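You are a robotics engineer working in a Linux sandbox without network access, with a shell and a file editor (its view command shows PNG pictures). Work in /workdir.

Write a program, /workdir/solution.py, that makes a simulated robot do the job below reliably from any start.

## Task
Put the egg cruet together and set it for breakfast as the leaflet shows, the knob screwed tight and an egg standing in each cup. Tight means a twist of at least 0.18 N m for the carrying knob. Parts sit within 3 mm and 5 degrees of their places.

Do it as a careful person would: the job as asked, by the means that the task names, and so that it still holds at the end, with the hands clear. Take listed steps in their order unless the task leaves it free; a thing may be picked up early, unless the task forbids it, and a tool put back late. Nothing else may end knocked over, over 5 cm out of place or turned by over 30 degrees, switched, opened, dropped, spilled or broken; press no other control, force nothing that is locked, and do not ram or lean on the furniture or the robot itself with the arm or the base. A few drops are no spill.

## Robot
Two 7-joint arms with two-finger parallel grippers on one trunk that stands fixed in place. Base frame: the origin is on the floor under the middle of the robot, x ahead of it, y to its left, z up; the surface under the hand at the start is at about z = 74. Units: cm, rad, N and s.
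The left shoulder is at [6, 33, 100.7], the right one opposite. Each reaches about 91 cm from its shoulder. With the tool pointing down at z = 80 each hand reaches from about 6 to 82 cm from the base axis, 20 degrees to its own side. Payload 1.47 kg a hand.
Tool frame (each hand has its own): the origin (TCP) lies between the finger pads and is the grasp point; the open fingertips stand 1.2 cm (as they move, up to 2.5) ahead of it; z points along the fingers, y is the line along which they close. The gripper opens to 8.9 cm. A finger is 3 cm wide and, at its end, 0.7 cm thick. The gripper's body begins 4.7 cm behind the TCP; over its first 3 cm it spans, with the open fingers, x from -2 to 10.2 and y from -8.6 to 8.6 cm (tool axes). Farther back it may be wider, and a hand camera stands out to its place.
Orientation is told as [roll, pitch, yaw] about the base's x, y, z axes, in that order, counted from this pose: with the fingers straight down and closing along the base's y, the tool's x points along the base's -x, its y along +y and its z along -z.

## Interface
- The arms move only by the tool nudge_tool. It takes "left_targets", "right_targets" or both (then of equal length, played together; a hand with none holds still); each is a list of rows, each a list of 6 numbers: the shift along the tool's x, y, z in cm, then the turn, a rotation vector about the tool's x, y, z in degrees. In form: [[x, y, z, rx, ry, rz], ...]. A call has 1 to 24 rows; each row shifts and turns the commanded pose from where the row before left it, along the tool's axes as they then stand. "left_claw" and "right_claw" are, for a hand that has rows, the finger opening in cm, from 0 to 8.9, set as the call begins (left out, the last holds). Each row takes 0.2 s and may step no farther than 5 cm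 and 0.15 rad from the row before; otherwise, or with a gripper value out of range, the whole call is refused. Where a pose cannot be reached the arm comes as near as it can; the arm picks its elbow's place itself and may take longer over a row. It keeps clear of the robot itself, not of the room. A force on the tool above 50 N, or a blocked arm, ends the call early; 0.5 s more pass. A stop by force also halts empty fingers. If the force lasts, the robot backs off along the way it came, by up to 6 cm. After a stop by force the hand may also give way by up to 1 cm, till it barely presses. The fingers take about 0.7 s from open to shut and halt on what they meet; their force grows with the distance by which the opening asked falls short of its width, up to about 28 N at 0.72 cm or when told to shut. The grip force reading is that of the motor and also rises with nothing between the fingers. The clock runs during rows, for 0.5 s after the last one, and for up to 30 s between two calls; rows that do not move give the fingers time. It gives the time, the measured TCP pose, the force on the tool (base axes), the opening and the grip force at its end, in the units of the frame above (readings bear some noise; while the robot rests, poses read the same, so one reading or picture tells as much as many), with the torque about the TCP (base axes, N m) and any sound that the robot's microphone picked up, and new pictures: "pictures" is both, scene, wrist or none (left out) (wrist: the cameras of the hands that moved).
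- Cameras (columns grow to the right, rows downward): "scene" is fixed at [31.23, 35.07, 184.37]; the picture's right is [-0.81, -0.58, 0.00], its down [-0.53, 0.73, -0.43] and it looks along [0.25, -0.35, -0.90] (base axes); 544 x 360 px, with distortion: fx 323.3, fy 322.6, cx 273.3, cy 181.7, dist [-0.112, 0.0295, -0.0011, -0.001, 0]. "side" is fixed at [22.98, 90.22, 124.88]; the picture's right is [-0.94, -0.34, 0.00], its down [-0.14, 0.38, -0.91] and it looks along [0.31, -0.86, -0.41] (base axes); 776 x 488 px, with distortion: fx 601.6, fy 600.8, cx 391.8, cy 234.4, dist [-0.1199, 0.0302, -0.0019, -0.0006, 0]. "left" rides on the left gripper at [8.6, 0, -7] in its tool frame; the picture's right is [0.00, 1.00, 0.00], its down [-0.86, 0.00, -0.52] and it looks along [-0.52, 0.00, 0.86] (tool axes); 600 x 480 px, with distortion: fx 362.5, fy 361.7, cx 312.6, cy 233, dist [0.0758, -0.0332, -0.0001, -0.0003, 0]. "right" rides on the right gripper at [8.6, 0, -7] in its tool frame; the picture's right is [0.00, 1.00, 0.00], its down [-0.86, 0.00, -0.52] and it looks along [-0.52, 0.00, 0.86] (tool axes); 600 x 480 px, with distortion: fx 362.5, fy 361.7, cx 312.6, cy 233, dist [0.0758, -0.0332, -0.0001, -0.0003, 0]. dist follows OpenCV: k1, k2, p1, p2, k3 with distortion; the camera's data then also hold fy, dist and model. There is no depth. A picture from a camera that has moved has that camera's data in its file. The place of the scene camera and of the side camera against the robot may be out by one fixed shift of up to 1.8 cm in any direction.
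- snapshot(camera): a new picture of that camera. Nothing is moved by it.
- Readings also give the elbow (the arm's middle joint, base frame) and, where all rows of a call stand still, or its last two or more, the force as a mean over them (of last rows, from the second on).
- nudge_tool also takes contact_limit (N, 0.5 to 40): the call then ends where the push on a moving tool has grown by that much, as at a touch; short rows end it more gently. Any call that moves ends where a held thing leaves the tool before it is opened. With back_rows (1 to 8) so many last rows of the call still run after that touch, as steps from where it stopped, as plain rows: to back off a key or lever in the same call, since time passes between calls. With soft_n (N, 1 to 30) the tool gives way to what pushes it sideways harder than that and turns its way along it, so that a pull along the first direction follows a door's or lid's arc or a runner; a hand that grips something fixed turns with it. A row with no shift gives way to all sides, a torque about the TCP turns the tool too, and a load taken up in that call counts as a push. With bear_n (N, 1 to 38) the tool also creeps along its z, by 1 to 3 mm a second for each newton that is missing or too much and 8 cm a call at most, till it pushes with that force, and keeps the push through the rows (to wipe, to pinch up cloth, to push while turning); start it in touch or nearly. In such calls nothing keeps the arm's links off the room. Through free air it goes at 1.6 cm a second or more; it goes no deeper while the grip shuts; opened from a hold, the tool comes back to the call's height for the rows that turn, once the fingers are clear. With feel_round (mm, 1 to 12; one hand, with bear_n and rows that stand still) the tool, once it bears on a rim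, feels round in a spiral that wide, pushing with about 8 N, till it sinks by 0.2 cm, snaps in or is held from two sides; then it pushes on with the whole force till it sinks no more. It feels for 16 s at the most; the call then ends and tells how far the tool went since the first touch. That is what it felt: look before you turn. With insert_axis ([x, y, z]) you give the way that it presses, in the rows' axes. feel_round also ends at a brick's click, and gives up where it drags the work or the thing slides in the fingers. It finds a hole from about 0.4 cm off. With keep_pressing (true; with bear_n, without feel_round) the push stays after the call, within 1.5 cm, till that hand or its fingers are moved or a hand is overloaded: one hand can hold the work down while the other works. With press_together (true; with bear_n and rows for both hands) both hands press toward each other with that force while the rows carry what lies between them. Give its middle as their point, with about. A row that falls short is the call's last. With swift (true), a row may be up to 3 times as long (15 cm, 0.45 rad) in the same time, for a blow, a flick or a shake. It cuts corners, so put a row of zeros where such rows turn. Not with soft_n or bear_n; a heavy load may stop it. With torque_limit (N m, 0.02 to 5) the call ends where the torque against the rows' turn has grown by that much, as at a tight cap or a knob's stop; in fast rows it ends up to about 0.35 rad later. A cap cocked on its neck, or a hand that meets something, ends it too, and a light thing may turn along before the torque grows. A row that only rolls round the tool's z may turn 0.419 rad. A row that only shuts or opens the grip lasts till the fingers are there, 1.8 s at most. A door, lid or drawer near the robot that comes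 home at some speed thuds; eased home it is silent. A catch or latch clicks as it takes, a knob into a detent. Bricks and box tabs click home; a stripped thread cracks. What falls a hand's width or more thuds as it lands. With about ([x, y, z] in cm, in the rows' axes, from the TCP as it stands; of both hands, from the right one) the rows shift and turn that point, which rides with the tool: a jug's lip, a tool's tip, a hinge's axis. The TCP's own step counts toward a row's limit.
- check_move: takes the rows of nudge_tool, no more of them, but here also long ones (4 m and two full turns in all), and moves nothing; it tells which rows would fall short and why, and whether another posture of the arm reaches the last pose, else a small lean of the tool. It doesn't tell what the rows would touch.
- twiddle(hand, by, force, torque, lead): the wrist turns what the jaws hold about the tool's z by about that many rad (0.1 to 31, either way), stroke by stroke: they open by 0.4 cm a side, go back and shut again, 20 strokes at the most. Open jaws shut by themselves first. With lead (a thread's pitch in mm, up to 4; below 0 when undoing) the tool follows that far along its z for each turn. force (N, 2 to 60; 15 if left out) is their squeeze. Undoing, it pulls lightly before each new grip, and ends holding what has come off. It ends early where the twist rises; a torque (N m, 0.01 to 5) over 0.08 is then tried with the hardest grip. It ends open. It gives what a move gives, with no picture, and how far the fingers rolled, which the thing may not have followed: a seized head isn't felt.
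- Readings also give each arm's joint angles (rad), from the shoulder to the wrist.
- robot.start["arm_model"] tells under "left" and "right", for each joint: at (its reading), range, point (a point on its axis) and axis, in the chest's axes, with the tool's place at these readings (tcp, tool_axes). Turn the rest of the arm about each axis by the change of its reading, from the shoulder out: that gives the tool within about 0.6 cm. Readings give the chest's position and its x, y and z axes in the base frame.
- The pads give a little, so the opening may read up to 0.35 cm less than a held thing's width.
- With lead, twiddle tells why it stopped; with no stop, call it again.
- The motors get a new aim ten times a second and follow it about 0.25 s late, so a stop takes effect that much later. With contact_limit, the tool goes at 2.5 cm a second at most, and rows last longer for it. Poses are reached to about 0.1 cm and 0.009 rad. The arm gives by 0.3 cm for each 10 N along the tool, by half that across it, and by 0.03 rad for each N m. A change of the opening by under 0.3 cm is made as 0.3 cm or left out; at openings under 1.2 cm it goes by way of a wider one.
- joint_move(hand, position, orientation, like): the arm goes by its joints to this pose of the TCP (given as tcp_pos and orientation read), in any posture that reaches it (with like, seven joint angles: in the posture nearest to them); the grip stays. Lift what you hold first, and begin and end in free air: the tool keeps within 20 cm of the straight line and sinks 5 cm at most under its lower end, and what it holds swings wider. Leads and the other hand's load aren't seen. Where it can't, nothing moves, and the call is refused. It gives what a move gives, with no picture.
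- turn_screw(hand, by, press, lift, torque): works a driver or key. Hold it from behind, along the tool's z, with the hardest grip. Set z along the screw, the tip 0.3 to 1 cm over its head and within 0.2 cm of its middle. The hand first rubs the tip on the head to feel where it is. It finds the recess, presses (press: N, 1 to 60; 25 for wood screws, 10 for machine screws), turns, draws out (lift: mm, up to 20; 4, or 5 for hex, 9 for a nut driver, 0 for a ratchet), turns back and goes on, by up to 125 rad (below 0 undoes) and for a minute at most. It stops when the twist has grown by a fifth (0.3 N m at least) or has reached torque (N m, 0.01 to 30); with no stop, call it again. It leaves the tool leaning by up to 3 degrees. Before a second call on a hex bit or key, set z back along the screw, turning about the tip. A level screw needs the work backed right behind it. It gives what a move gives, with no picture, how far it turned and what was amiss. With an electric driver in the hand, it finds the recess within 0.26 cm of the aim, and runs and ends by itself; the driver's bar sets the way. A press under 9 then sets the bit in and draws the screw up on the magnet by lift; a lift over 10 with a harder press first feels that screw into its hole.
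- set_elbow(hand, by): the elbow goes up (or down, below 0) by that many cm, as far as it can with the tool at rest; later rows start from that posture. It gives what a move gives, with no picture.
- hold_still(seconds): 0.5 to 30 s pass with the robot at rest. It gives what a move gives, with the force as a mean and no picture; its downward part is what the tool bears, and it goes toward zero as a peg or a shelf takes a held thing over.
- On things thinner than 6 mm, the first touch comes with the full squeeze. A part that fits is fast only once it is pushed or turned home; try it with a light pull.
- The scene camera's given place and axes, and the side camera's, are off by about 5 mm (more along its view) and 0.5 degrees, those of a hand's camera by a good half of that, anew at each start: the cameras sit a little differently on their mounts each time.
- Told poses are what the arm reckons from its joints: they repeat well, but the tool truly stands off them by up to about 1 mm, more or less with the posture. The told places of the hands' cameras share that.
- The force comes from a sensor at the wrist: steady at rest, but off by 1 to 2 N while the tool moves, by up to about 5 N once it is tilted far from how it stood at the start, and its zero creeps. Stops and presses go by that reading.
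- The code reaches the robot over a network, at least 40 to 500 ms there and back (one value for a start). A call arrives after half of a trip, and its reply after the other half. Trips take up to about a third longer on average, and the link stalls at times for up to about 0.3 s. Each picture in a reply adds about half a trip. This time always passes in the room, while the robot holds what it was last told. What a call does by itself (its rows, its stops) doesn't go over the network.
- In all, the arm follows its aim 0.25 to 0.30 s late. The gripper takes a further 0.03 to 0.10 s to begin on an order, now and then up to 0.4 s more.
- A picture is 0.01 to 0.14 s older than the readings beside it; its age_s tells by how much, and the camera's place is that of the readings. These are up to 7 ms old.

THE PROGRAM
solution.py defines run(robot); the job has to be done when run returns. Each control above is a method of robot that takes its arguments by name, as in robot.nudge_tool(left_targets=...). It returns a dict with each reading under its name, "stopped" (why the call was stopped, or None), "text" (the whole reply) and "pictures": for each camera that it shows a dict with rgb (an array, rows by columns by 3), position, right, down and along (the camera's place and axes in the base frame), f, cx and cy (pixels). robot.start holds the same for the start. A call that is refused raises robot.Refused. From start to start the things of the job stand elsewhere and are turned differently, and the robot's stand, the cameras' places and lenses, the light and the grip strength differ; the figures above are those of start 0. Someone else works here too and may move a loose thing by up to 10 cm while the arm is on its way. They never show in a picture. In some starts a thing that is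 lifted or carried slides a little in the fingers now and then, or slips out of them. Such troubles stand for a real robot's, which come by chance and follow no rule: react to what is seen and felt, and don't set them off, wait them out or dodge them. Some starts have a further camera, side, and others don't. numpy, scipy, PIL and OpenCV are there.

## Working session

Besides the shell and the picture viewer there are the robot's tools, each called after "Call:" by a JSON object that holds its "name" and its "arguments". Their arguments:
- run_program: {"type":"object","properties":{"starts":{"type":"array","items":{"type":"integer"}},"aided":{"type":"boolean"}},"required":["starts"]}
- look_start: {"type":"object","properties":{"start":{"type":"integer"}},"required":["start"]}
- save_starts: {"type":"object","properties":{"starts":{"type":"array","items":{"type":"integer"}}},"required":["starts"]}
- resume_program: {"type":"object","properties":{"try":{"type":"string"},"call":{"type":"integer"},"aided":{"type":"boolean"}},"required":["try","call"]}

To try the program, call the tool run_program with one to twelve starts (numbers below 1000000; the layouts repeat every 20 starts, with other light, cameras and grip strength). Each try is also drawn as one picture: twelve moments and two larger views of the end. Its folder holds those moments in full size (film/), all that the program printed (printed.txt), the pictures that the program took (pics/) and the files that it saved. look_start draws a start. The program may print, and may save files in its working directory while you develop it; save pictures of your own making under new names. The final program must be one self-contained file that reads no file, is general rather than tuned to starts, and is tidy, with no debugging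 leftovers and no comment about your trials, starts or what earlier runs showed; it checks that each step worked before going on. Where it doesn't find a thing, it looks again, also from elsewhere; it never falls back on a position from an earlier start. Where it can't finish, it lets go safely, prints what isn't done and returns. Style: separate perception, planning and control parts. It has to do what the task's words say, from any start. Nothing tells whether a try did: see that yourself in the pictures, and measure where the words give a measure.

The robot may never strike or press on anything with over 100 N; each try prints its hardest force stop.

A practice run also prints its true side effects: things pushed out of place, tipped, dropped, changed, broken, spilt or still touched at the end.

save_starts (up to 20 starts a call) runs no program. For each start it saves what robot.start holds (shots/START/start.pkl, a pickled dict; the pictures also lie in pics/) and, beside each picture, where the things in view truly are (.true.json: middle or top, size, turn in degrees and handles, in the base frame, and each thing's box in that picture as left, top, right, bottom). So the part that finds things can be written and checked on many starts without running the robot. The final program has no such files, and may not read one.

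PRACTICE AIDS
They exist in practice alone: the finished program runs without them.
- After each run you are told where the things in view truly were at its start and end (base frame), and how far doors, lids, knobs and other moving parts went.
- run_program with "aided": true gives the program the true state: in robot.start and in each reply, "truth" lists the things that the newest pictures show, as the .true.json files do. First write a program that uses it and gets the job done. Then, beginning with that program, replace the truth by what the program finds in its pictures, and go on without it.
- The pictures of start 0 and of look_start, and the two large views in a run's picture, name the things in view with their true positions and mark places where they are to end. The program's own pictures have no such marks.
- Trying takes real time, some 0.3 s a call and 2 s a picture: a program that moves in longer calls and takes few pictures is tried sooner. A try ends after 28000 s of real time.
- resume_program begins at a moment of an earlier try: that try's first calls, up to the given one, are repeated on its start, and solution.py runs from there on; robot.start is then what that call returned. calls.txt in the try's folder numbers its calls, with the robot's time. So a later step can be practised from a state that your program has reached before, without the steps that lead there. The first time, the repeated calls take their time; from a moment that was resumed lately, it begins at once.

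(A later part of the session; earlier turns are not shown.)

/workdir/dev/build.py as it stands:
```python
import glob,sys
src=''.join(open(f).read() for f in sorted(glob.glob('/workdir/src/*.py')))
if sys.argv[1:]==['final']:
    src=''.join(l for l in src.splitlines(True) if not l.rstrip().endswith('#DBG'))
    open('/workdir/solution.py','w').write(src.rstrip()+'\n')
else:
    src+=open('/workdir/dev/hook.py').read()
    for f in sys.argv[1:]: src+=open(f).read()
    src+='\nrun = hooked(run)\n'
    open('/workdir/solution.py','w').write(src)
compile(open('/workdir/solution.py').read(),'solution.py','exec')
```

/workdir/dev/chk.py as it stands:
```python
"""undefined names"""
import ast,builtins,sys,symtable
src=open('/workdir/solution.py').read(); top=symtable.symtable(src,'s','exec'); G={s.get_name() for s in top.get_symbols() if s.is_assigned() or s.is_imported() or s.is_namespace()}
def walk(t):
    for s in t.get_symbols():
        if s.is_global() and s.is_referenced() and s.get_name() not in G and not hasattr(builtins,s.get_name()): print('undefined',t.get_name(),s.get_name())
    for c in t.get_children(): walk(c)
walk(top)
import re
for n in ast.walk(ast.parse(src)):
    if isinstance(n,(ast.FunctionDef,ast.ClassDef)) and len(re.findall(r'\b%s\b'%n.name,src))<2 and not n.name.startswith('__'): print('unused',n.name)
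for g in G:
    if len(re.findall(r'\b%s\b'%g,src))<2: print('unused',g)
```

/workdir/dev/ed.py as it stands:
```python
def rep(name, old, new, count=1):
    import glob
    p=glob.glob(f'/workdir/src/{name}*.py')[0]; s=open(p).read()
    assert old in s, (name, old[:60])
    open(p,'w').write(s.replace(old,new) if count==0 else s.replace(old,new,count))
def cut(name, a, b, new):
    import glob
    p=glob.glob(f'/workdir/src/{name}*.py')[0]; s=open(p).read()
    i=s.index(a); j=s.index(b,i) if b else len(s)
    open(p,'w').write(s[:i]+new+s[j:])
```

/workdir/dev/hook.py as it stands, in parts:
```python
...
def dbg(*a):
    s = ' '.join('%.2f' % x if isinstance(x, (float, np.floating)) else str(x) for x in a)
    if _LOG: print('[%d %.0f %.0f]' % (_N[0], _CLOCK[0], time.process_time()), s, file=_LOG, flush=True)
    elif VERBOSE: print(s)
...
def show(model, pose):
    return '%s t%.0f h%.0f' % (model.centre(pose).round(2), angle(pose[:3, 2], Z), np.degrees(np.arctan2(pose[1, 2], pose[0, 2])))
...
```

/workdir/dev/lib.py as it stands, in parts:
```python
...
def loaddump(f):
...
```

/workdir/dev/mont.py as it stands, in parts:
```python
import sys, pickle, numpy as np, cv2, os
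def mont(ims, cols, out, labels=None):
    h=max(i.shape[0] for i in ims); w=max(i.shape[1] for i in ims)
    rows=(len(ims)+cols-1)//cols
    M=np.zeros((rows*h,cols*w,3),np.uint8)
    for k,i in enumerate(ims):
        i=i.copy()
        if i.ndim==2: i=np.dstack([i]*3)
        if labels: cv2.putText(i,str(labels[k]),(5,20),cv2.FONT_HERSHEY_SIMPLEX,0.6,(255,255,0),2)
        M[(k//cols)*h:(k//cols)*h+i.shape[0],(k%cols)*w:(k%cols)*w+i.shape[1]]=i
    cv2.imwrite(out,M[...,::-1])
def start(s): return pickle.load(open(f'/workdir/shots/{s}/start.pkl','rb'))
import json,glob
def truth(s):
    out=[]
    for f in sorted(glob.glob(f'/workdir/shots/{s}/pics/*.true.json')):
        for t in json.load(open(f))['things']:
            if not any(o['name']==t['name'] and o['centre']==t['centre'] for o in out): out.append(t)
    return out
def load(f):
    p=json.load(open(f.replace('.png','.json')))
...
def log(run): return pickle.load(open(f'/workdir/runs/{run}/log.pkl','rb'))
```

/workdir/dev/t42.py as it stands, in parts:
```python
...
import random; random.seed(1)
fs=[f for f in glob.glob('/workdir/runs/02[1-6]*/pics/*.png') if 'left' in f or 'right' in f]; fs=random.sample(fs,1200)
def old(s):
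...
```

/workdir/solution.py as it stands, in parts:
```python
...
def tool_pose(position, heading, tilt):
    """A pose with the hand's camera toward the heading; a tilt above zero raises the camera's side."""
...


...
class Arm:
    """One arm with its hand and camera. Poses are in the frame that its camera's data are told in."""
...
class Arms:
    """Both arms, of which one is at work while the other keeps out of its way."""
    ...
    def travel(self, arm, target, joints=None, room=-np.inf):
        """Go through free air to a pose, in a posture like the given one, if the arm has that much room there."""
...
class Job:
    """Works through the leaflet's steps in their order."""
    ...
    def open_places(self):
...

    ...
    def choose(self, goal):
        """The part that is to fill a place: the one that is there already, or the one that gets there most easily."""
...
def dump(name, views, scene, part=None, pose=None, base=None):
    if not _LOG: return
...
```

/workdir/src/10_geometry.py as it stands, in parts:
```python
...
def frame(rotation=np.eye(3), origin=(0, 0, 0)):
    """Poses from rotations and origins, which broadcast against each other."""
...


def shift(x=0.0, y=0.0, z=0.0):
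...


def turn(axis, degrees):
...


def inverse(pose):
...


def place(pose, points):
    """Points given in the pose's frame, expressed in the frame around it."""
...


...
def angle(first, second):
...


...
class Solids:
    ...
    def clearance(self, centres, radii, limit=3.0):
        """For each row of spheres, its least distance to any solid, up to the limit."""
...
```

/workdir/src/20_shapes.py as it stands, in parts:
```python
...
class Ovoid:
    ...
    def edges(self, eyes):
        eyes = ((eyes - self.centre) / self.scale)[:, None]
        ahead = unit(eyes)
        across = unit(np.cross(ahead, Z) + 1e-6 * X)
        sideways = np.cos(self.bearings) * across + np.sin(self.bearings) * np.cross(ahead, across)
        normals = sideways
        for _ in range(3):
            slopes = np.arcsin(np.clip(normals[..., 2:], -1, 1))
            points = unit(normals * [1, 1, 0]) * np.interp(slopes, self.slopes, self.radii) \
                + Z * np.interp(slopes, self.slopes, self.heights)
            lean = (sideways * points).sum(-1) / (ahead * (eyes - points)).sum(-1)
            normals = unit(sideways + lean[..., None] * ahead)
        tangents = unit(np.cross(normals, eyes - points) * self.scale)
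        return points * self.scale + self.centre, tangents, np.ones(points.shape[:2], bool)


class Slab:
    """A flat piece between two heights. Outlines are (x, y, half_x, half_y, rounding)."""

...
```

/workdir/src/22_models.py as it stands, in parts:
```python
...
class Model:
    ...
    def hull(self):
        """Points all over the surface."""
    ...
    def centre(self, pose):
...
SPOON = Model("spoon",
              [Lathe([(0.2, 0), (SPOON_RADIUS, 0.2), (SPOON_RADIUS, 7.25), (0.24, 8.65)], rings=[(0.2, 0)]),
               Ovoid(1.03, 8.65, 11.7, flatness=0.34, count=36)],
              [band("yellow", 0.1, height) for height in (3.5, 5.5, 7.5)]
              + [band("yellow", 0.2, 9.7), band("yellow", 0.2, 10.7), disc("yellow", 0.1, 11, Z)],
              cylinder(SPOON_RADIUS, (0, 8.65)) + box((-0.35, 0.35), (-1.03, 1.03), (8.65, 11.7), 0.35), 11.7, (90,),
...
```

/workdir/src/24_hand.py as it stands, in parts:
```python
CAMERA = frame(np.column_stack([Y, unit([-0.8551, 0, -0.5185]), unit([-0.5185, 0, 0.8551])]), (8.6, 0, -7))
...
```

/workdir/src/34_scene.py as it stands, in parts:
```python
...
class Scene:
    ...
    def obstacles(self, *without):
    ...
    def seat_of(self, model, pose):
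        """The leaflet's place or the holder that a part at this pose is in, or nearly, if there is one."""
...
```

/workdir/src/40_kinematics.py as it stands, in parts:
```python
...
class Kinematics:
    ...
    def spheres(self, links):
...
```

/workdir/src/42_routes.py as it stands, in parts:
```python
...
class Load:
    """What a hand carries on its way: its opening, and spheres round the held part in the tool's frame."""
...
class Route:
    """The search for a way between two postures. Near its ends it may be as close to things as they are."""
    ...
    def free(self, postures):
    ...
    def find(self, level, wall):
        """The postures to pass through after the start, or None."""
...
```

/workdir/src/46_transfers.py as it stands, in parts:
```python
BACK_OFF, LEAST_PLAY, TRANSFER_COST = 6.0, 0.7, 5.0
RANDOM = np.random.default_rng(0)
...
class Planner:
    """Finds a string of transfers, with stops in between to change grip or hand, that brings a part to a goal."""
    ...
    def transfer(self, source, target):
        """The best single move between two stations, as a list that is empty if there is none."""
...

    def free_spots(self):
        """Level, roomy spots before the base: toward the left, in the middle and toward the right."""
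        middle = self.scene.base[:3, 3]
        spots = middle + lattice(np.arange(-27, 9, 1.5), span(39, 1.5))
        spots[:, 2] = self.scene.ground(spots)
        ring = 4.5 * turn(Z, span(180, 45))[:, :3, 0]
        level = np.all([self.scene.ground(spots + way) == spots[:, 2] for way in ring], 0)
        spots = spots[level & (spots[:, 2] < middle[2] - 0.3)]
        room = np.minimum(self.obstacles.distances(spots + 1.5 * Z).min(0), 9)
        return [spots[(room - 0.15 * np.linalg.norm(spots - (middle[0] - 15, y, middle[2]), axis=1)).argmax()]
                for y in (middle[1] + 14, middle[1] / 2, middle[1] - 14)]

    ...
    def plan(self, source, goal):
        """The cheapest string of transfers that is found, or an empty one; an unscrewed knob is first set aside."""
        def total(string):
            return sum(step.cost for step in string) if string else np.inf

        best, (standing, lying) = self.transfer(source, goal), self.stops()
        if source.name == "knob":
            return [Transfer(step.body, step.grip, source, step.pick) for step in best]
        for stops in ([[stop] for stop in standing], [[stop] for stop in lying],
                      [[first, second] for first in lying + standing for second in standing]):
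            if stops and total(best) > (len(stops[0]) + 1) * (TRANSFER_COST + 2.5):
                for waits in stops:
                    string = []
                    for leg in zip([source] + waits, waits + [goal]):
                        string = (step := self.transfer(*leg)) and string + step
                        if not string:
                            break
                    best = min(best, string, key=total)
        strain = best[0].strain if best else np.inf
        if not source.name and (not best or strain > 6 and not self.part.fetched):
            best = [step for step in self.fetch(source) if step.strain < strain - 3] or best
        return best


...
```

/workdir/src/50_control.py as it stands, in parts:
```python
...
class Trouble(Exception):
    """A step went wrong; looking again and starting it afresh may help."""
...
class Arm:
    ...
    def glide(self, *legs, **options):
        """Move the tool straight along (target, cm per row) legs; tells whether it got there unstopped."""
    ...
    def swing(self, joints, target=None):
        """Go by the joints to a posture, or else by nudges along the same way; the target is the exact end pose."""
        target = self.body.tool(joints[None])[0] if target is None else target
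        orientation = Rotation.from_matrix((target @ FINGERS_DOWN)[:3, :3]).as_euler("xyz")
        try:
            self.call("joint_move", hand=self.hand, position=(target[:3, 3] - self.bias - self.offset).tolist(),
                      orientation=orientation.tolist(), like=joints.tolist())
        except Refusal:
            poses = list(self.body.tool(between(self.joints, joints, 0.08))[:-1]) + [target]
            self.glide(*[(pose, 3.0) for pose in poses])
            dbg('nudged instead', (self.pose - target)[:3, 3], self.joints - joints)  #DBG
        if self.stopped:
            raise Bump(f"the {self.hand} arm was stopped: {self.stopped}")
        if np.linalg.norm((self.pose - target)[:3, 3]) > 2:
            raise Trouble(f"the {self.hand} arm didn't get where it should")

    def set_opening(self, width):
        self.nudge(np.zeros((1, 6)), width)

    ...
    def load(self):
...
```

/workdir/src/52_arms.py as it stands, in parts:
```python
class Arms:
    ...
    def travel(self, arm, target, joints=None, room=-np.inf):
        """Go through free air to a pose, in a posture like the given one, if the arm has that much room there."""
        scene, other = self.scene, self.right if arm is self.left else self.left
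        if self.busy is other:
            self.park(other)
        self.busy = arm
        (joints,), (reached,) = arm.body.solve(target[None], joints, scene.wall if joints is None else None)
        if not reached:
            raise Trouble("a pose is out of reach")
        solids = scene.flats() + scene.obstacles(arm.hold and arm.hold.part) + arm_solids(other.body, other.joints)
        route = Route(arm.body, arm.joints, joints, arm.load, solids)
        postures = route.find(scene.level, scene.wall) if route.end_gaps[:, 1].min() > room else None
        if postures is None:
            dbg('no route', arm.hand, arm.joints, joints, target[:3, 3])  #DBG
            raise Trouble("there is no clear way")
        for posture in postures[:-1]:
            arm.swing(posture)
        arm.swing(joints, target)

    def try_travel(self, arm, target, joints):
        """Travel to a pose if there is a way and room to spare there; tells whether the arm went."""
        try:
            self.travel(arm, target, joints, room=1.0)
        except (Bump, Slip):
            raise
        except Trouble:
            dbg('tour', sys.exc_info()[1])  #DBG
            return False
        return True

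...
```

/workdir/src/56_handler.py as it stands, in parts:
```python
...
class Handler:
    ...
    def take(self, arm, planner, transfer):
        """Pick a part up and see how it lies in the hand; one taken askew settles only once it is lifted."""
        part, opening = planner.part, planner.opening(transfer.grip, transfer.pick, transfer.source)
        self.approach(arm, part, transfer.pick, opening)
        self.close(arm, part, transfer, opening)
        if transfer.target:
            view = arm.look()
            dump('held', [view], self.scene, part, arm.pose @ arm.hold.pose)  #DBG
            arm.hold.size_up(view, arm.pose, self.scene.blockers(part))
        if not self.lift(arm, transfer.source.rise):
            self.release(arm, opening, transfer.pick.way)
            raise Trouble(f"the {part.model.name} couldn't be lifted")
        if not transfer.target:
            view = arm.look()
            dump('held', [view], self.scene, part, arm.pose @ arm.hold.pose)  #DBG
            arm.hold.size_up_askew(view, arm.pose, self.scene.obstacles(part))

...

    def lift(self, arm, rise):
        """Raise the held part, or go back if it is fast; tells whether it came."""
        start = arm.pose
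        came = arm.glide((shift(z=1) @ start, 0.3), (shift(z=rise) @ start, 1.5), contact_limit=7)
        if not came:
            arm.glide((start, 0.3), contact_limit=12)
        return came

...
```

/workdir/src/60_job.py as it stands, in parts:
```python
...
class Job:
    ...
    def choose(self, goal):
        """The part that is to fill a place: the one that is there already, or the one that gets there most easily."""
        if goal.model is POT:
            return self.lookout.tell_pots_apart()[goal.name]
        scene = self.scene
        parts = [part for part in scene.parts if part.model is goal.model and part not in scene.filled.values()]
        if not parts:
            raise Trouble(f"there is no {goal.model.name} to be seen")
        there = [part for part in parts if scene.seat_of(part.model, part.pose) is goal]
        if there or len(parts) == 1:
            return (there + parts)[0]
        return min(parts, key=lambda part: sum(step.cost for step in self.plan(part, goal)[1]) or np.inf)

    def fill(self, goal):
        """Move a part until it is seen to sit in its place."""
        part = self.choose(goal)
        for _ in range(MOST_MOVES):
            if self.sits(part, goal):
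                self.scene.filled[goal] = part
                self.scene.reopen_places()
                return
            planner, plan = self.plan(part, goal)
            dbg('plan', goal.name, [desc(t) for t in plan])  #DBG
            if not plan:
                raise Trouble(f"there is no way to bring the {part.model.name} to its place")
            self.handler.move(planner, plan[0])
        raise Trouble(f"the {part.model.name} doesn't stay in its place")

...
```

View /workdir/tmp/a.png

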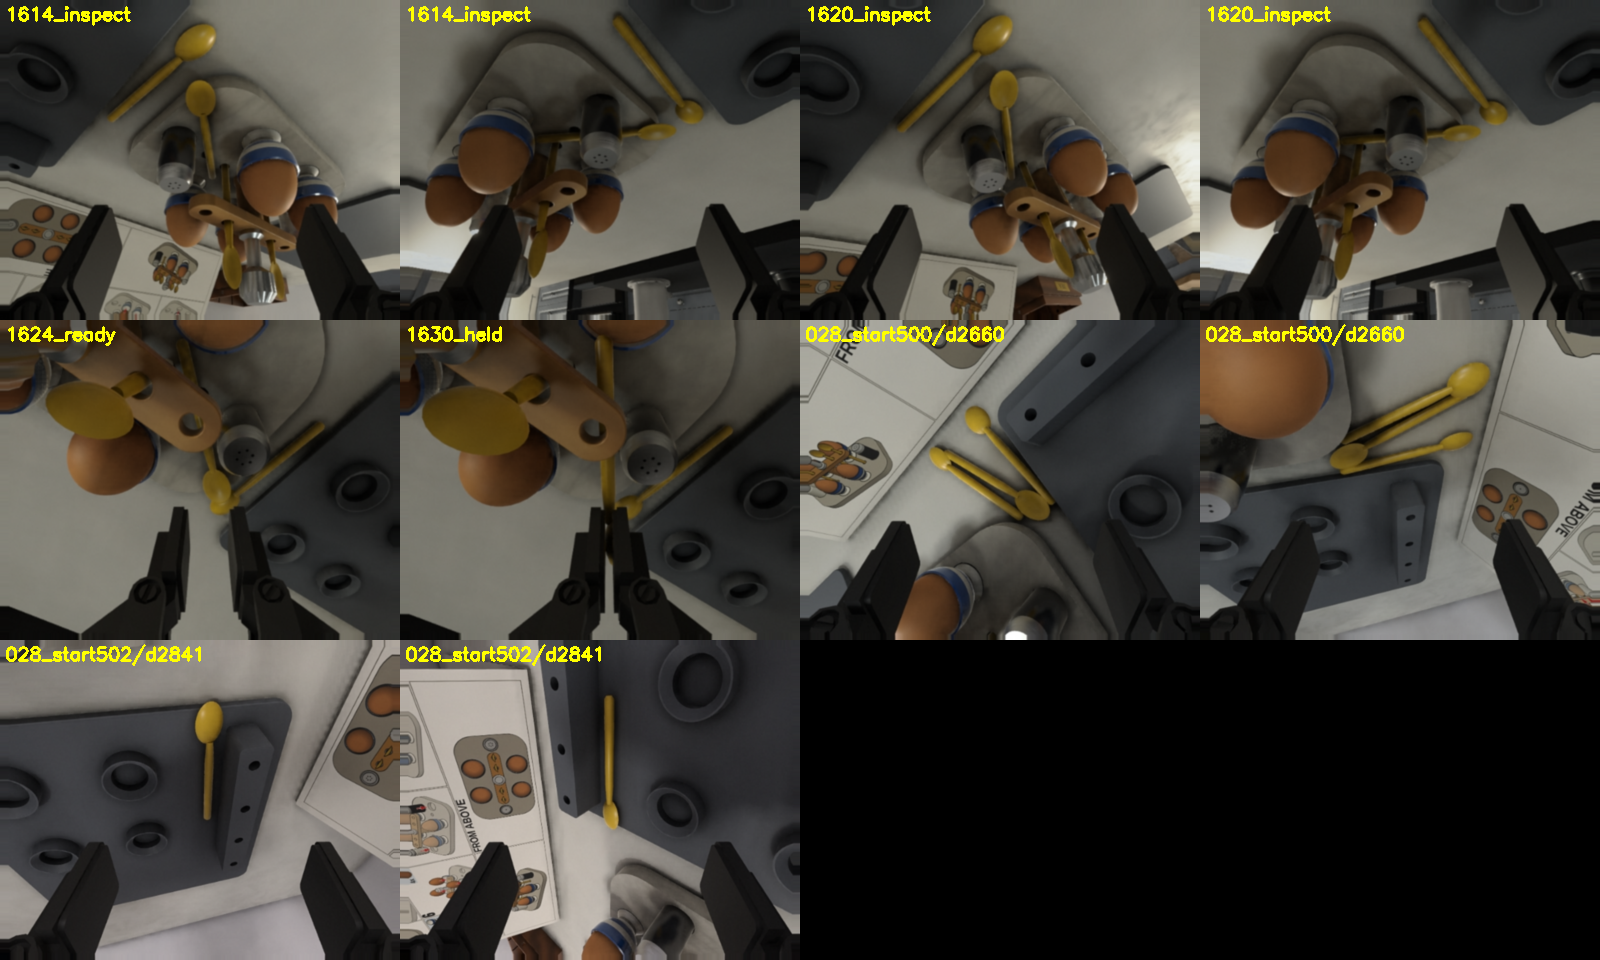

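```bash
cd /workdir; cat > dev/e53.py <<'E'
from ed import *
# guarded fallback, and a new route from a posture that wasn't the planned one
rep('50','self.glide(*[(pose, 3.0) for pose in poses])','self.glide(*[(pose, 3.0) for pose in poses], contact_limit=10)')
cut('52','        route = Route(arm.body','    def try_travel','''        for _ in range(3):
            route = Route(arm.body, arm.joints, joints, arm.load, solids)
            postures = route.find(scene.level, scene.wall) if route.end_gaps[:, 1].min() > room else None
            if postures is None:
                dbg('no route', arm.hand, arm.joints, joints, target[:3, 3])  #DBG
                break
            if arm.pass_through(postures[:-1]):
                arm.swing(joints, target)
                return
        raise Trouble("there is no clear way")

''')
rep('50','''    def set_opening(self''','''    def pass_through(self, postures):
        """Go from posture to posture as long as the arm takes them; tells whether it did to the end."""
        for posture in postures:
            self.swing(posture)
            if np.abs(self.joints - posture).max() > 0.6:
                dbg('other posture', self.joints, posture)  #DBG
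                return False
        return True

    def set_opening(self''')
# a spoon that lies under something is drawn out first
rep('46','''    def free_spots(self):''','''    def way_aside(self, tool, load):
        """The shortest level shift that brings a held part out from under what overhangs it; None if there is none."""
        def gap(aside):
            path = np.vstack([np.outer(np.linspace(0, 1, 25), aside) + SKIM * Z,
                              aside + np.outer(np.arange(SKIM, 12, 0.4), Z)])
            return self.obstacles.clearance(*load.spheres(frame(origin=path) @ tool)).min()

        least = min(self.obstacles.clearance(*load.spheres(tool[None]))[0] - 0.1, -0.3)
        if gap(0 * X) > least:
            return 0 * X
        for length in (3, 6, 9):
            aside = max(length * turn(Z, np.arange(0, 360, 15))[:, :3, 0], key=gap)
            if gap(aside) > least:
                return aside
        return None

    def free_spots(self):''')
rep('46','BACK_OFF, LEAST_PLAY, TRANSFER_COST = 6.0, 0.7, 5.0','BACK_OFF, SKIM, LEAST_PLAY, TRANSFER_COST = 6.0, 0.5, 0.7, 5.0')
rep('46','''        if not source.name and (not best or''','''        if not source.name and not source.in_rack and (not best or''')
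rep('56','''        if not self.lift(arm, transfer.source.rise):
''','''        if not (self.draw_out(arm, planner, transfer.source) and self.lift(arm, transfer.source.rise)):
''')
rep('56','''    def lift(self''','''    def draw_out(self, arm, planner, source):
        """Draw a fallen spoon out from under what would catch it on its way up; tells whether that way is free."""
        if source.model is not SPOON or source.depth:
            return True
        aside, start = planner.way_aside(arm.pose, arm.load), shift(z=SKIM) @ arm.pose
        dbg('aside', aside)  #DBG
        if aside is None:
            return False
        return not aside.any() or arm.glide((start, 0.2), (shift(*aside) @ start, 0.4), contact_limit=4)

    def lift(self''')
# fallen spoons first
cut('60','        return min(parts, key=lambda part: sum(step.cost','    def fill(','''        return min(parts, key=lambda part: self.rank(part, goal))

    def rank(self, part, goal):
        """A sorting key by the ease of a part's way; a fallen spoon goes first, since it may be in the others' way."""
        plan = self.plan(part, goal)[1]
        can_wait = part.model is SPOON and self.scene.seat_of(SPOON, part.pose) is not None
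        return not plan, can_wait, sum(step.cost for step in plan)

''')
E
cd dev; python e53.py; cat > t66.py <<'E'
exec(open('/workdir/dev/lib.py').read())
import time
VERBOSE=False
for f in sorted(glob.glob('/workdir/runs/028_start50[1345]/d*_held.pkl')):
    n=int(f.split('/d')[-1].split('_')[0])
    if n<900 or n>2200 or (n>1700 and '501' in f): continue
    views,sc,part,d=loaddump(f)
    if part.model is not SPOON or angle(d['pose'][:3,2],Z)<30: continue
    tool=views[0].told@inverse(CAMERA); hold=inverse(tool)@d['pose']
    if SPOON.centre(d['pose'])[2]>part.centre[2]+3: tool=shift(z=part.centre[2]-SPOON.centre(d['pose'])[2])@tool
    t0=time.time(); a=Planner(sc,[],part).way_aside(tool,Load(0.7,place(hold,SPOON.hull[::19])))
    if a is None or a.any(): print(f[14:],show(SPOON,part.pose),a,'%.1fs'%(time.time()-t0))
    else: print('.',end='')
E
timeout 280 python t66.py
```

```text
028_start501/d1016_held.pkl [68.13 -7.81 76.1 ] t90 h134 [ 2.598 -1.5    0.   ] 0.3s
.028_start501/d1218_held.pkl [73.02 -2.56 75.66] t104 h7 None 1.0s
...028_start501/d1630_held.pkl [61.36 -4.93 76.38] t90 h-130 [-4.243 -4.243  0.   ] 0.6s
......028_start503/d1713_held.pkl [65.09  6.92 81.75] t153 h12 [2.121 2.121 0.   ] 0.3s
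...028_start503/d2150_held.pkl [67.1  -6.43 76.28] t89 h-31 [ 2.598 -1.5    0.   ] 0.3s
...028_start504/d1281_held.pkl [73.11  4.13 75.53] t102 h40 [3. 0. 0.] 0.3s
..............
```

```bash
cd /workdir; cat > dev/e54.py <<'E'
from ed import *
cut('46','    def way_aside(self','    def free_spots(self','''    def way_aside(self, tool, load):
        """The shortest level shift that brings a held part out from under what overhangs it, or else the best one."""
        def gap(aside):
            path = np.vstack([np.outer(np.linspace(0, 1, 25), aside) + SKIM * Z,
                              aside + np.outer(np.arange(SKIM, OVER_BAR, 0.4), Z)])
            return self.obstacles.clearance(*load.spheres(frame(origin=path) @ tool)).min()

        enough, best = min(self.obstacles.clearance(*load.spheres(tool[None]))[0] - 0.1, -0.3), 0 * X
        for length in (3, 6, 9):
            if gap(best) < enough:
                best = max([best, *length * turn(Z, np.arange(0, 360, 15))[:, :3, 0]], key=gap)
        return best

''')
rep('46','BACK_OFF, SKIM, LEAST_PLAY, TRANSFER_COST = 6.0, 0.5, 0.7, 5.0','BACK_OFF, LEAST_PLAY, TRANSFER_COST = 6.0, 0.7, 5.0\nSKIM, OVER_BAR = 0.5, 10.0  # how far a fallen spoon is raised to draw it along, and to have it clear of the cruet')
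rep('56','''        if not (self.draw_out(arm, planner, transfer.source) and self.lift(arm, transfer.source.rise)):
''','''        fallen = part.model is SPOON and not transfer.source.depth
        if not (self.draw_out(arm, planner) if fallen else self.lift(arm, transfer.source.rise)):
''')
cut('56','    def draw_out(self','    def lift(self','''    def draw_out(self, arm, planner):
        """Draw a fallen spoon out from under what would catch it, and raise it with care; tells whether it came."""
        aside, start = planner.way_aside(arm.pose, arm.load), shift(z=SKIM) @ arm.pose
        dbg('aside', aside)  #DBG
        if aside.any():
            arm.glide((start, 0.2), (shift(*aside) @ start, 0.4), contact_limit=4)
        return self.lift(arm, OVER_BAR)

''')
E
cd dev; python e54.py; sed -i "s/if n<900 or n>2200 or (n>1700 and '501' in f): continue/if n not in (1016,1218,1630,1713,1281): continue/" t66.py; timeout 200 python t66.py; echo
# dry run of the changed control paths against a stand-in arm, then the final build
python - <<'E'
exec(open('/workdir/dev/lib.py').read())
VERBOSE=False
views,sc,part,d=loaddump('/workdir/runs/028_start501/d1620_inspect.pkl')
st=start(1)
class R:
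    start=st; Refused=RuntimeError
L,Rt=Arm(R,'left'),Arm(R,'right'); arms=Arms(L,Rt,sc); log=[]
def swing(self,j,target=None): self.joints=np.array(j); self.pose=self.body.tool(self.joints[None])[0]; log.append(self.hand)
Arm.swing=swing
arms.travel(L,tool_pose((55,20,100),0,10)@turn(Z,150)); print('travel',log,L.pose[:3,3])
job=Job.__new__(Job); job.scene,job.arms=sc,arms; sc.parts.append(part)
for g in sc.places:
    for p in sc.parts:
        if p.model is g.model and sc.seat_of(p.model,p.pose) is g: sc.filled[g]=p
goal=job.open_places()[0]; c=job.choose(goal); print(goal.name,show(c.model,c.pose))
E
python build.py final; awk 'length>120' ../solution.py; python chk.py; grep -c "dbg\|DBG\|dump(" ../solution.py; wc -l ../solution.py; cp -r ../src ../bak/src_c9b
```

```text
028_start501/d1016_held.pkl [68.13 -7.81 76.1 ] t90 h134 [ 2.598 -1.5    0.   ] 0.3s
028_start501/d1218_held.pkl [73.02 -2.56 75.66] t104 h7 [3. 0. 0.] 0.9s
028_start501/d1630_held.pkl [61.36 -4.93 76.38] t90 h-130 [-4.243 -4.243  0.   ] 0.6s
028_start503/d1713_held.pkl [65.09  6.92 81.75] t153 h12 [2.121 2.121 0.   ] 0.3s
028_start504/d1281_held.pkl [73.11  4.13 75.53] t102 h40 [3. 0. 0.] 0.3s

travel ['right', 'right', 'right', 'left'] [ 55.  20. 100.]
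spoon 3 [61.41 -4.86 76.13] t90 h-130
0
2461 ../solution.py
```

Call:
{"name": "run_program", "arguments": {"starts": [126,127,128,129,130,131]}}

```text
start 126: the program ran to its end; ended at 2437 s after 1212 calls; force stops 0; side effects: none; picture: runs/029_start126/film.png
truly, at the start (base frame, cm): wooden column middle [48.9, 28.4, 75.2], turned -91.0 degrees; spoon bar middle [77.0, 40.5, 75.4], turned 37.0 degrees; egg cup middle [57.4, 45.0, 77.1], turned -90.0 degrees; boiled egg middle [49.3, -21.6, 76.8], turned 2.0 degrees; egg cup middle [64.8, 26.8, 77.1], turned -170.0 degrees; boiled egg middle [49.4, -5.4, 76.8], turned 118.0 degrees; egg cup middle [65.9, 45.0, 77.1], turned -90.0 degrees; boiled egg middle [63.8, -16.3, 77.7], turned 153.0 degrees; egg cup middle [65.9, 36.5, 77.1], turned -90.0 degrees; boiled egg middle [71.8, -20.2, 77.5], turned -97.0 degrees; egg spoon middle [75.7, -9.4, 80.7], turned -92.0 degrees; egg spoon middle [75.6, -13.9, 80.7], turned -92.0 degrees; egg spoon middle [75.4, -18.4, 80.7], turned -92.0 degrees; egg spoon middle [75.2, -22.9, 80.7], turned -92.0 degrees; salt pot middle [64.7, -29.2, 77.7], turned -16.0 degrees; pepper pot middle [75.5, -31.9, 77.7], turned -137.0 degrees
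truly, at the end (base frame, cm): wooden column middle [63.4, 7.6, 78.1], turned 31.0 degrees; spoon bar middle [63.4, 7.5, 81.1], turned 90.0 degrees; egg cup middle [58.8, 11.1, 77.1], turned -107.0 degrees; boiled egg middle [58.6, 4.0, 79.7], turned -7.0 degrees; egg cup middle [68.2, 3.9, 77.1], turned 175.0 degrees; boiled egg middle [68.1, 3.9, 79.7], turned 135.0 degrees; egg cup middle [58.6, 4.0, 77.1], turned 91.0 degrees; boiled egg middle [68.1, 11.2, 79.7], turned -152.0 degrees; egg cup middle [68.1, 11.2, 77.1], turned -70.0 degrees; boiled egg middle [58.8, 11.0, 79.7], turned 49.0 degrees; egg spoon middle [63.4, 10.6, 80.7], turned -90.0 degrees; egg spoon middle [63.5, 13.4, 80.7], turned -90.0 degrees; egg spoon middle [63.4, 1.6, 80.7], turned -89.0 degrees; egg spoon middle [63.5, 4.3, 80.7], turned -90.0 degrees; salt pot middle [63.5, 16.6, 77.7], turned -52.0 degrees; pepper pot middle [63.4, -1.5, 77.7], turned -11.0 degrees
setback: the column slipped out of the fingers
setback: the column is not where it was
setback: the spoon doesn't go into its place
the cruet is put together and set

start 127: the program ran to its end; ended at 1634 s after 686 calls; force stops 0; side effects: none; picture: runs/029_start127/film.png
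truly, at the start (base frame, cm): wooden column middle [36.1, 45.0, 76.4], turned -118.0 degrees; spoon bar middle [71.6, 45.4, 75.4], turned -85.0 degrees; egg cup middle [63.1, 46.2, 77.1], turned -172.0 degrees; boiled egg middle [48.4, -18.3, 77.7], turned -128.0 degrees; egg cup middle [58.7, 36.3, 77.1], turned 28.0 degrees; boiled egg middle [42.9, -9.8, 76.8], turned 150.0 degrees; egg cup middle [61.3, 28.8, 77.1], turned 13.0 degrees; boiled egg middle [56.7, -9.9, 77.7], turned -59.0 degrees; egg cup middle [72.3, 32.5, 77.1], turned 3.0 degrees; boiled egg middle [77.6, -31.2, 76.2], turned -49.0 degrees; egg spoon middle [68.9, -10.5, 80.7], turned -90.0 degrees; egg spoon middle [68.9, -15.0, 80.7], turned -90.0 degrees; egg spoon middle [68.9, -19.5, 80.7], turned -90.0 degrees; egg spoon middle [68.9, -24.0, 80.7], turned -90.0 degrees; salt pot middle [56.8, -20.9, 77.7], turned -165.0 degrees; pepper pot middle [72.8, -9.9, 77.7], turned 70.0 degrees
truly, at the end (base frame, cm): wooden column middle [58.4, 7.5, 78.1], turned -145.0 degrees; spoon bar middle [58.4, 7.5, 81.1], turned 90.0 degrees; egg cup middle [53.8, 3.9, 77.1], turned -6.0 degrees; boiled egg middle [53.8, 3.9, 79.7], turned -146.0 degrees; egg cup middle [63.1, 11.1, 77.1], turned 27.0 degrees; boiled egg middle [63.1, 4.0, 79.7], turned -175.0 degrees; egg cup middle [63.1, 4.0, 77.1], turned 20.0 degrees; boiled egg middle [63.1, 11.1, 79.7], turned -21.0 degrees; egg cup middle [53.8, 11.2, 77.1], turned -19.0 degrees; boiled egg middle [53.8, 11.1, 79.7], turned -6.0 degrees; egg spoon middle [58.3, 13.3, 80.7], turned -91.0 degrees; egg spoon middle [58.2, 4.3, 80.7], turned -91.0 degrees; egg spoon middle [58.3, 10.9, 80.7], turned 90.0 degrees; egg spoon middle [58.2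, 1.8, 80.7], turned -90.0 degrees; salt pot middle [58.4, 16.5, 77.7], turned 152.0 degrees; pepper pot middle [58.5, -1.5, 77.7], turned -23.0 degrees
the cruet is put together and set

start 128: the program ran to its end; ended at 1450 s after 680 calls; force stops 0; side effects: none; picture: runs/029_start128/film.png
truly, at the start (base frame, cm): wooden column middle [37.6, 19.4, 76.4], turned 26.0 degrees; spoon bar middle [72.5, 33.5, 75.4], turned -75.0 degrees; egg cup middle [53.1, 34.8, 77.1], turned -88.0 degrees; boiled egg middle [41.9, -25.6, 76.8], turned 55.0 degrees; egg cup middle [72.2, 15.5, 77.1], turned 115.0 degrees; boiled egg middle [42.7, -34.0, 76.2], turned -80.0 degrees; egg cup middle [62.2, 37.4, 77.1], turned -129.0 degrees; boiled egg middle [54.4, -35.7, 77.7], turned 26.0 degrees; egg cup middle [64.0, 27.1, 77.1], turned 136.0 degrees; boiled egg middle [78.6, -40.1, 76.2], turned -58.0 degrees; egg spoon middle [68.9, -20.5, 80.7], turned -90.0 degrees; egg spoon middle [68.9, -25.0, 80.7], turned -90.0 degrees; egg spoon middle [68.9, -29.5, 80.7], turned -90.0 degrees; egg spoon middle [68.9, -34.0, 80.7], turned -90.0 degrees; salt pot middle [62.6, -33.2, 77.7], turned 112.0 degrees; pepper pot middle [59.4, -18.3, 77.7], turned -3.0 degrees
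truly, at the end (base frame, cm): wooden column middle [58.4, -2.5, 78.1], turned 49.0 degrees; spoon bar middle [58.3, -2.5, 81.1], turned -89.0 degrees; egg cup middle [63.1, 1.1, 77.1], turned -68.0 degrees; boiled egg middle [63.2, 1.1, 79.7], turned 57.0 degrees; egg cup middle [53.7, 1.1, 77.1], turned 111.0 degrees; boiled egg middle [53.6, -6.1, 79.7], turned 46.0 degrees; egg cup middle [63.1, -6.1, 77.1], turned -149.0 degrees; boiled egg middle [63.0, -6.1, 79.7], turned 28.0 degrees; egg cup middle [53.6, -6.1, 77.1], turned -33.0 degrees; boiled egg middle [53.7, 1.1, 79.7], turned 132.0 degrees; egg spoon middle [58.3, -5.8, 80.7], turned -89.0 degrees; egg spoon middle [58.4, 0.5, 80.7], turned -89.0 degrees; egg spoon middle [58.4, -8.2, 80.7], turned -89.0 degrees; egg spoon middle [58.2, 3.2, 80.7], turned 91.0 degrees; salt pot middle [58.4, 6.6, 77.7], turned -127.0 degrees; pepper pot middle [58.4, -11.5, 77.7], turned -106.0 degrees
the cruet is put together and set

start 129: the program ran to its end; ended at 1687 s after 840 calls; force stops 0; side effects: none; picture: runs/029_start129/film.png
truly, at the start (base frame, cm): wooden column middle [35.3, 35.0, 76.4], turned -22.0 degrees; spoon bar middle [54.3, 18.5, 75.4], turned 165.0 degrees; egg cup middle [54.4, 35.3, 77.1], turned -93.0 degrees; boiled egg middle [44.1, -21.6, 76.8], turned -32.0 degrees; egg cup middle [58.6, 26.5, 77.1], turned 36.0 degrees; boiled egg middle [45.0, -35.9, 76.8], turned 15.0 degrees; egg cup middle [67.3, 22.0, 77.1], turned -45.0 degrees; boiled egg middle [55.4, -24.9, 77.1], turned -56.0 degrees; egg cup middle [72.5, 43.5, 76.0], turned -45.0 degrees; boiled egg middle [64.2, -30.6, 77.7], turned 13.0 degrees; egg spoon middle [68.9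, -20.5, 80.7], turned -90.0 degrees; egg spoon middle [68.9, -25.0, 80.7], turned -90.0 degrees; egg spoon middle [68.9, -29.5, 80.7], turned -90.0 degrees; egg spoon middle [68.9, -34.0, 80.7], turned -90.0 degrees; salt pot middle [57.9, -41.2, 77.7], turned -114.0 degrees; pepper pot middle [69.9, -41.3, 77.7], turned -123.0 degrees
truly, at the end (base frame, cm): wooden column middle [58.4, -2.5, 78.1], turned 59.0 degrees; spoon bar middle [58.4, -2.4, 81.1], turned 90.0 degrees; egg cup middle [53.7, -6.1, 77.1], turned 89.0 degrees; boiled egg middle [63.1, 1.1, 79.7], turned -49.0 degrees; egg cup middle [63.1, -6.0, 77.1], turned -147.0 degrees; boiled egg middle [53.7, -6.1, 79.7], turned 11.0 degrees; egg cup middle [63.1, 1.2, 77.1], turned -13.0 degrees; boiled egg middle [53.8, 1.1, 79.7], turned -99.0 degrees; egg cup middle [53.8, 1.1, 77.1], turned 178.0 degrees; boiled egg middle [63.1, -6.0, 79.7], turned 10.0 degrees; egg spoon middle [58.4, -5.7, 80.7], turned -90.0 degrees; egg spoon middle [58.4, 0.7, 80.7], turned -90.0 degrees; egg spoon middle [58.5, -8.3, 80.7], turned -91.0 degrees; egg spoon middle [58.4, 3.4, 80.7], turned 90.0 degrees; salt pot middle [58.4, 6.5, 77.7], turned -22.0 degrees; pepper pot middle [58.4, -11.5, 77.7], turned 171.0 degrees
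setback: the knob slipped out of the fingers
setback: the egg slipped out of the fingers
the cruet is put together and set

start 130: the program ran to its end; ended at 1818 s after 786 calls; force stops 0; side effects: none; picture: runs/029_start130/film.png
truly, at the start (base frame, cm): wooden column middle [40.7, 31.4, 76.4], turned -19.0 degrees; spoon bar middle [72.4, 48.6, 75.2], turned -88.0 degrees; egg cup middle [53.1, 57.5, 76.0], turned 172.0 degrees; boiled egg middle [41.4, -22.5, 76.2], turned 60.0 degrees; egg cup middle [54.1, 39.2, 77.1], turned -167.0 degrees; boiled egg middle [44.5, 1.9, 76.8], turned 179.0 degrees; egg cup middle [61.2, 45.2, 77.1], turned -168.0 degrees; boiled egg middle [60.3, -5.9, 77.7], turned 35.0 degrees; egg cup middle [62.0, 33.5, 77.1], turned 91.0 degrees; boiled egg middle [60.7, -18.1, 77.7], turned 178.0 degrees; egg spoon middle [65.2, -5.2, 80.7], turned -85.0 degrees; egg spoon middle [65.6, -9.6, 80.7], turned -85.0 degrees; egg spoon middle [66.0, -14.1, 80.7], turned -85.0 degrees; egg spoon middle [66.4, -18.6, 80.7], turned -85.0 degrees; salt pot middle [63.7, -24.3, 77.7], turned -37.0 degrees; pepper pot middle [64.3, -33.2, 75.4], turned -177.0 degrees
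truly, at the end (base frame, cm): wooden column middle [58.4, 12.6, 78.1], turned -20.0 degrees; spoon bar middle [58.4, 12.5, 81.1], turned -90.0 degrees; egg cup middle [53.7, 16.1, 77.1], turned 61.0 degrees; boiled egg middle [53.7, 16.1, 79.7], turned -92.0 degrees; egg cup middle [63.2, 16.1, 77.1], turned -163.0 degrees; boiled egg middle [63.2, 8.9, 79.7], turned -159.0 degrees; egg cup middle [63.2, 8.9, 77.1], turned -176.0 degrees; boiled egg middle [63.2, 16.1, 79.7], turned 45.0 degrees; egg cup middle [53.7, 8.8, 77.1], turned -68.0 degrees; boiled egg middle [53.7, 8.9, 79.7], turned 173.0 degrees; egg spoon middle [58.5, 15.8, 80.7], turned -90.0 degrees; egg spoon middle [58.3, 9.2, 80.7], turned 90.0 degrees; egg spoon middle [58.5, 6.7, 80.7], turned -90.0 degrees; egg spoon middle [58.4, 18.4, 80.7], turned 92.0 degrees; salt pot middle [58.4, 21.5, 77.7], turned -99.0 degrees; pepper pot middle [58.4, 3.6, 77.7], turned 41.0 degrees
setback: there is no clear way
the cruet is put together and set

start 131: the program ran to its end; ended at 1436 s after 689 calls; force stops 0; side effects: none; picture: runs/029_start131/film.png
truly, at the start (base frame, cm): wooden column middle [32.0, 32.5, 76.4], turned -71.0 degrees; spoon bar middle [71.6, 50.5, 75.3], turned 69.0 degrees; egg cup middle [57.0, 40.6, 77.1], turned 64.0 degrees; boiled egg middle [44.4, -24.2, 76.3], turned -73.0 degrees; egg cup middle [52.6, 32.6, 77.1], turned -174.0 degrees; boiled egg middle [44.8, -13.7, 76.8], turned 39.0 degrees; egg cup middle [62.2, 54.1, 76.1], turned 11.0 degrees; boiled egg middle [61.5, -7.7, 77.7], turned 11.0 degrees; egg cup middle [64.8, 35.1, 77.1], turned 151.0 degrees; boiled egg middle [65.7, -29.3, 77.7], turned 2.0 degrees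; egg spoon middle [68.9, -10.5, 80.7], turned -90.0 degrees; egg spoon middle [68.9, -15.0, 80.7], turned -90.0 degrees; egg spoon middle [68.9, -19.5, 80.7], turned -90.0 degrees; egg spoon middle [68.9, -24.0, 80.7], turned -90.0 degrees; salt pot middle [76.1, -13.1, 76.7], turned -111.0 degrees; pepper pot middle [75.9, -8.3, 76.6], turned -175.0 degrees
truly, at the end (base frame, cm): wooden column middle [58.4, 7.5, 78.1], turned -163.0 degrees; spoon bar middle [58.4, 7.5, 81.1], turned -90.0 degrees; egg cup middle [63.1, 4.0, 77.1], turned 57.0 degrees; boiled egg middle [53.7, 11.0, 79.7], turned 120.0 degrees; egg cup middle [53.8, 4.0, 77.1], turned 20.0 degrees; boiled egg middle [63.1, 11.1, 79.7], turned -16.0 degrees; egg cup middle [53.7, 11.0, 77.1], turned -78.0 degrees; boiled egg middle [63.1, 4.0, 79.7], turned -19.0 degrees; egg cup middle [63.1, 11.1, 77.1], turned 146.0 degrees; boiled egg middle [53.8, 4.0, 79.7], turned -1.0 degrees; egg spoon middle [58.5, 13.4, 80.7], turned -90.0 degrees; egg spoon middle [58.5, 4.3, 80.7], turned -89.0 degrees; egg spoon middle [58.3, 10.7, 80.7], turned 90.0 degrees; egg spoon middle [58.5, 1.7, 80.7], turned -89.0 degrees; salt pot middle [58.4, 16.5, 77.7], turned 132.0 degrees; pepper pot middle [58.4, -1.5, 77.7], turned -41.0 degrees
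the cruet is put together and set
```

```bash
cd /workdir; cp solution.py bak/solution_029.py; ls runs/029_start129 runs/029_start129/film | tr '\n' ' '; cd dev; cat > endv.py <<'E'
"""last wrist pictures of the cruet for each start of a run: endv.py RUN"""
import sys,glob,cv2,numpy as np
rows=[]
for d in sorted(glob.glob(f'/workdir/runs/{sys.argv[1]}_start*')):
    fs=sorted(glob.glob(d+'/pics/*.png'),key=lambda f:int(f.split('/')[-1].split('_')[0]))
    for f in (fs[-7],fs[-3]):
        im=cv2.imread(f)[40:400,80:540]; im=np.clip(im*(215/np.percentile(im,98)),0,255).astype(np.uint8); im=cv2.resize(im,(368,288))
        cv2.putText(im,d.split('start')[-1],(4,20),0,0.7,(0,255,255),2); rows.append(im)
while len(rows)%4: rows.append(0*rows[0])
cv2.imwrite('/workdir/tmp/a.png',np.vstack([np.hstack(rows[i:i+4]) for i in range(0,len(rows),4)]))
E
python endv.py 029
```

```text
runs/029_start129: calls.txt film film.png pics printed.txt solution.py  runs/029_start129/film: 00_0s.png 01_48s.png 02_82s.png 03_143s.png 04_229s.png 05_322s.png 06_595s.png 07_774s.png 08_951s.png 09_1172s.png 10_1372s.png 11_1687s.png 
```

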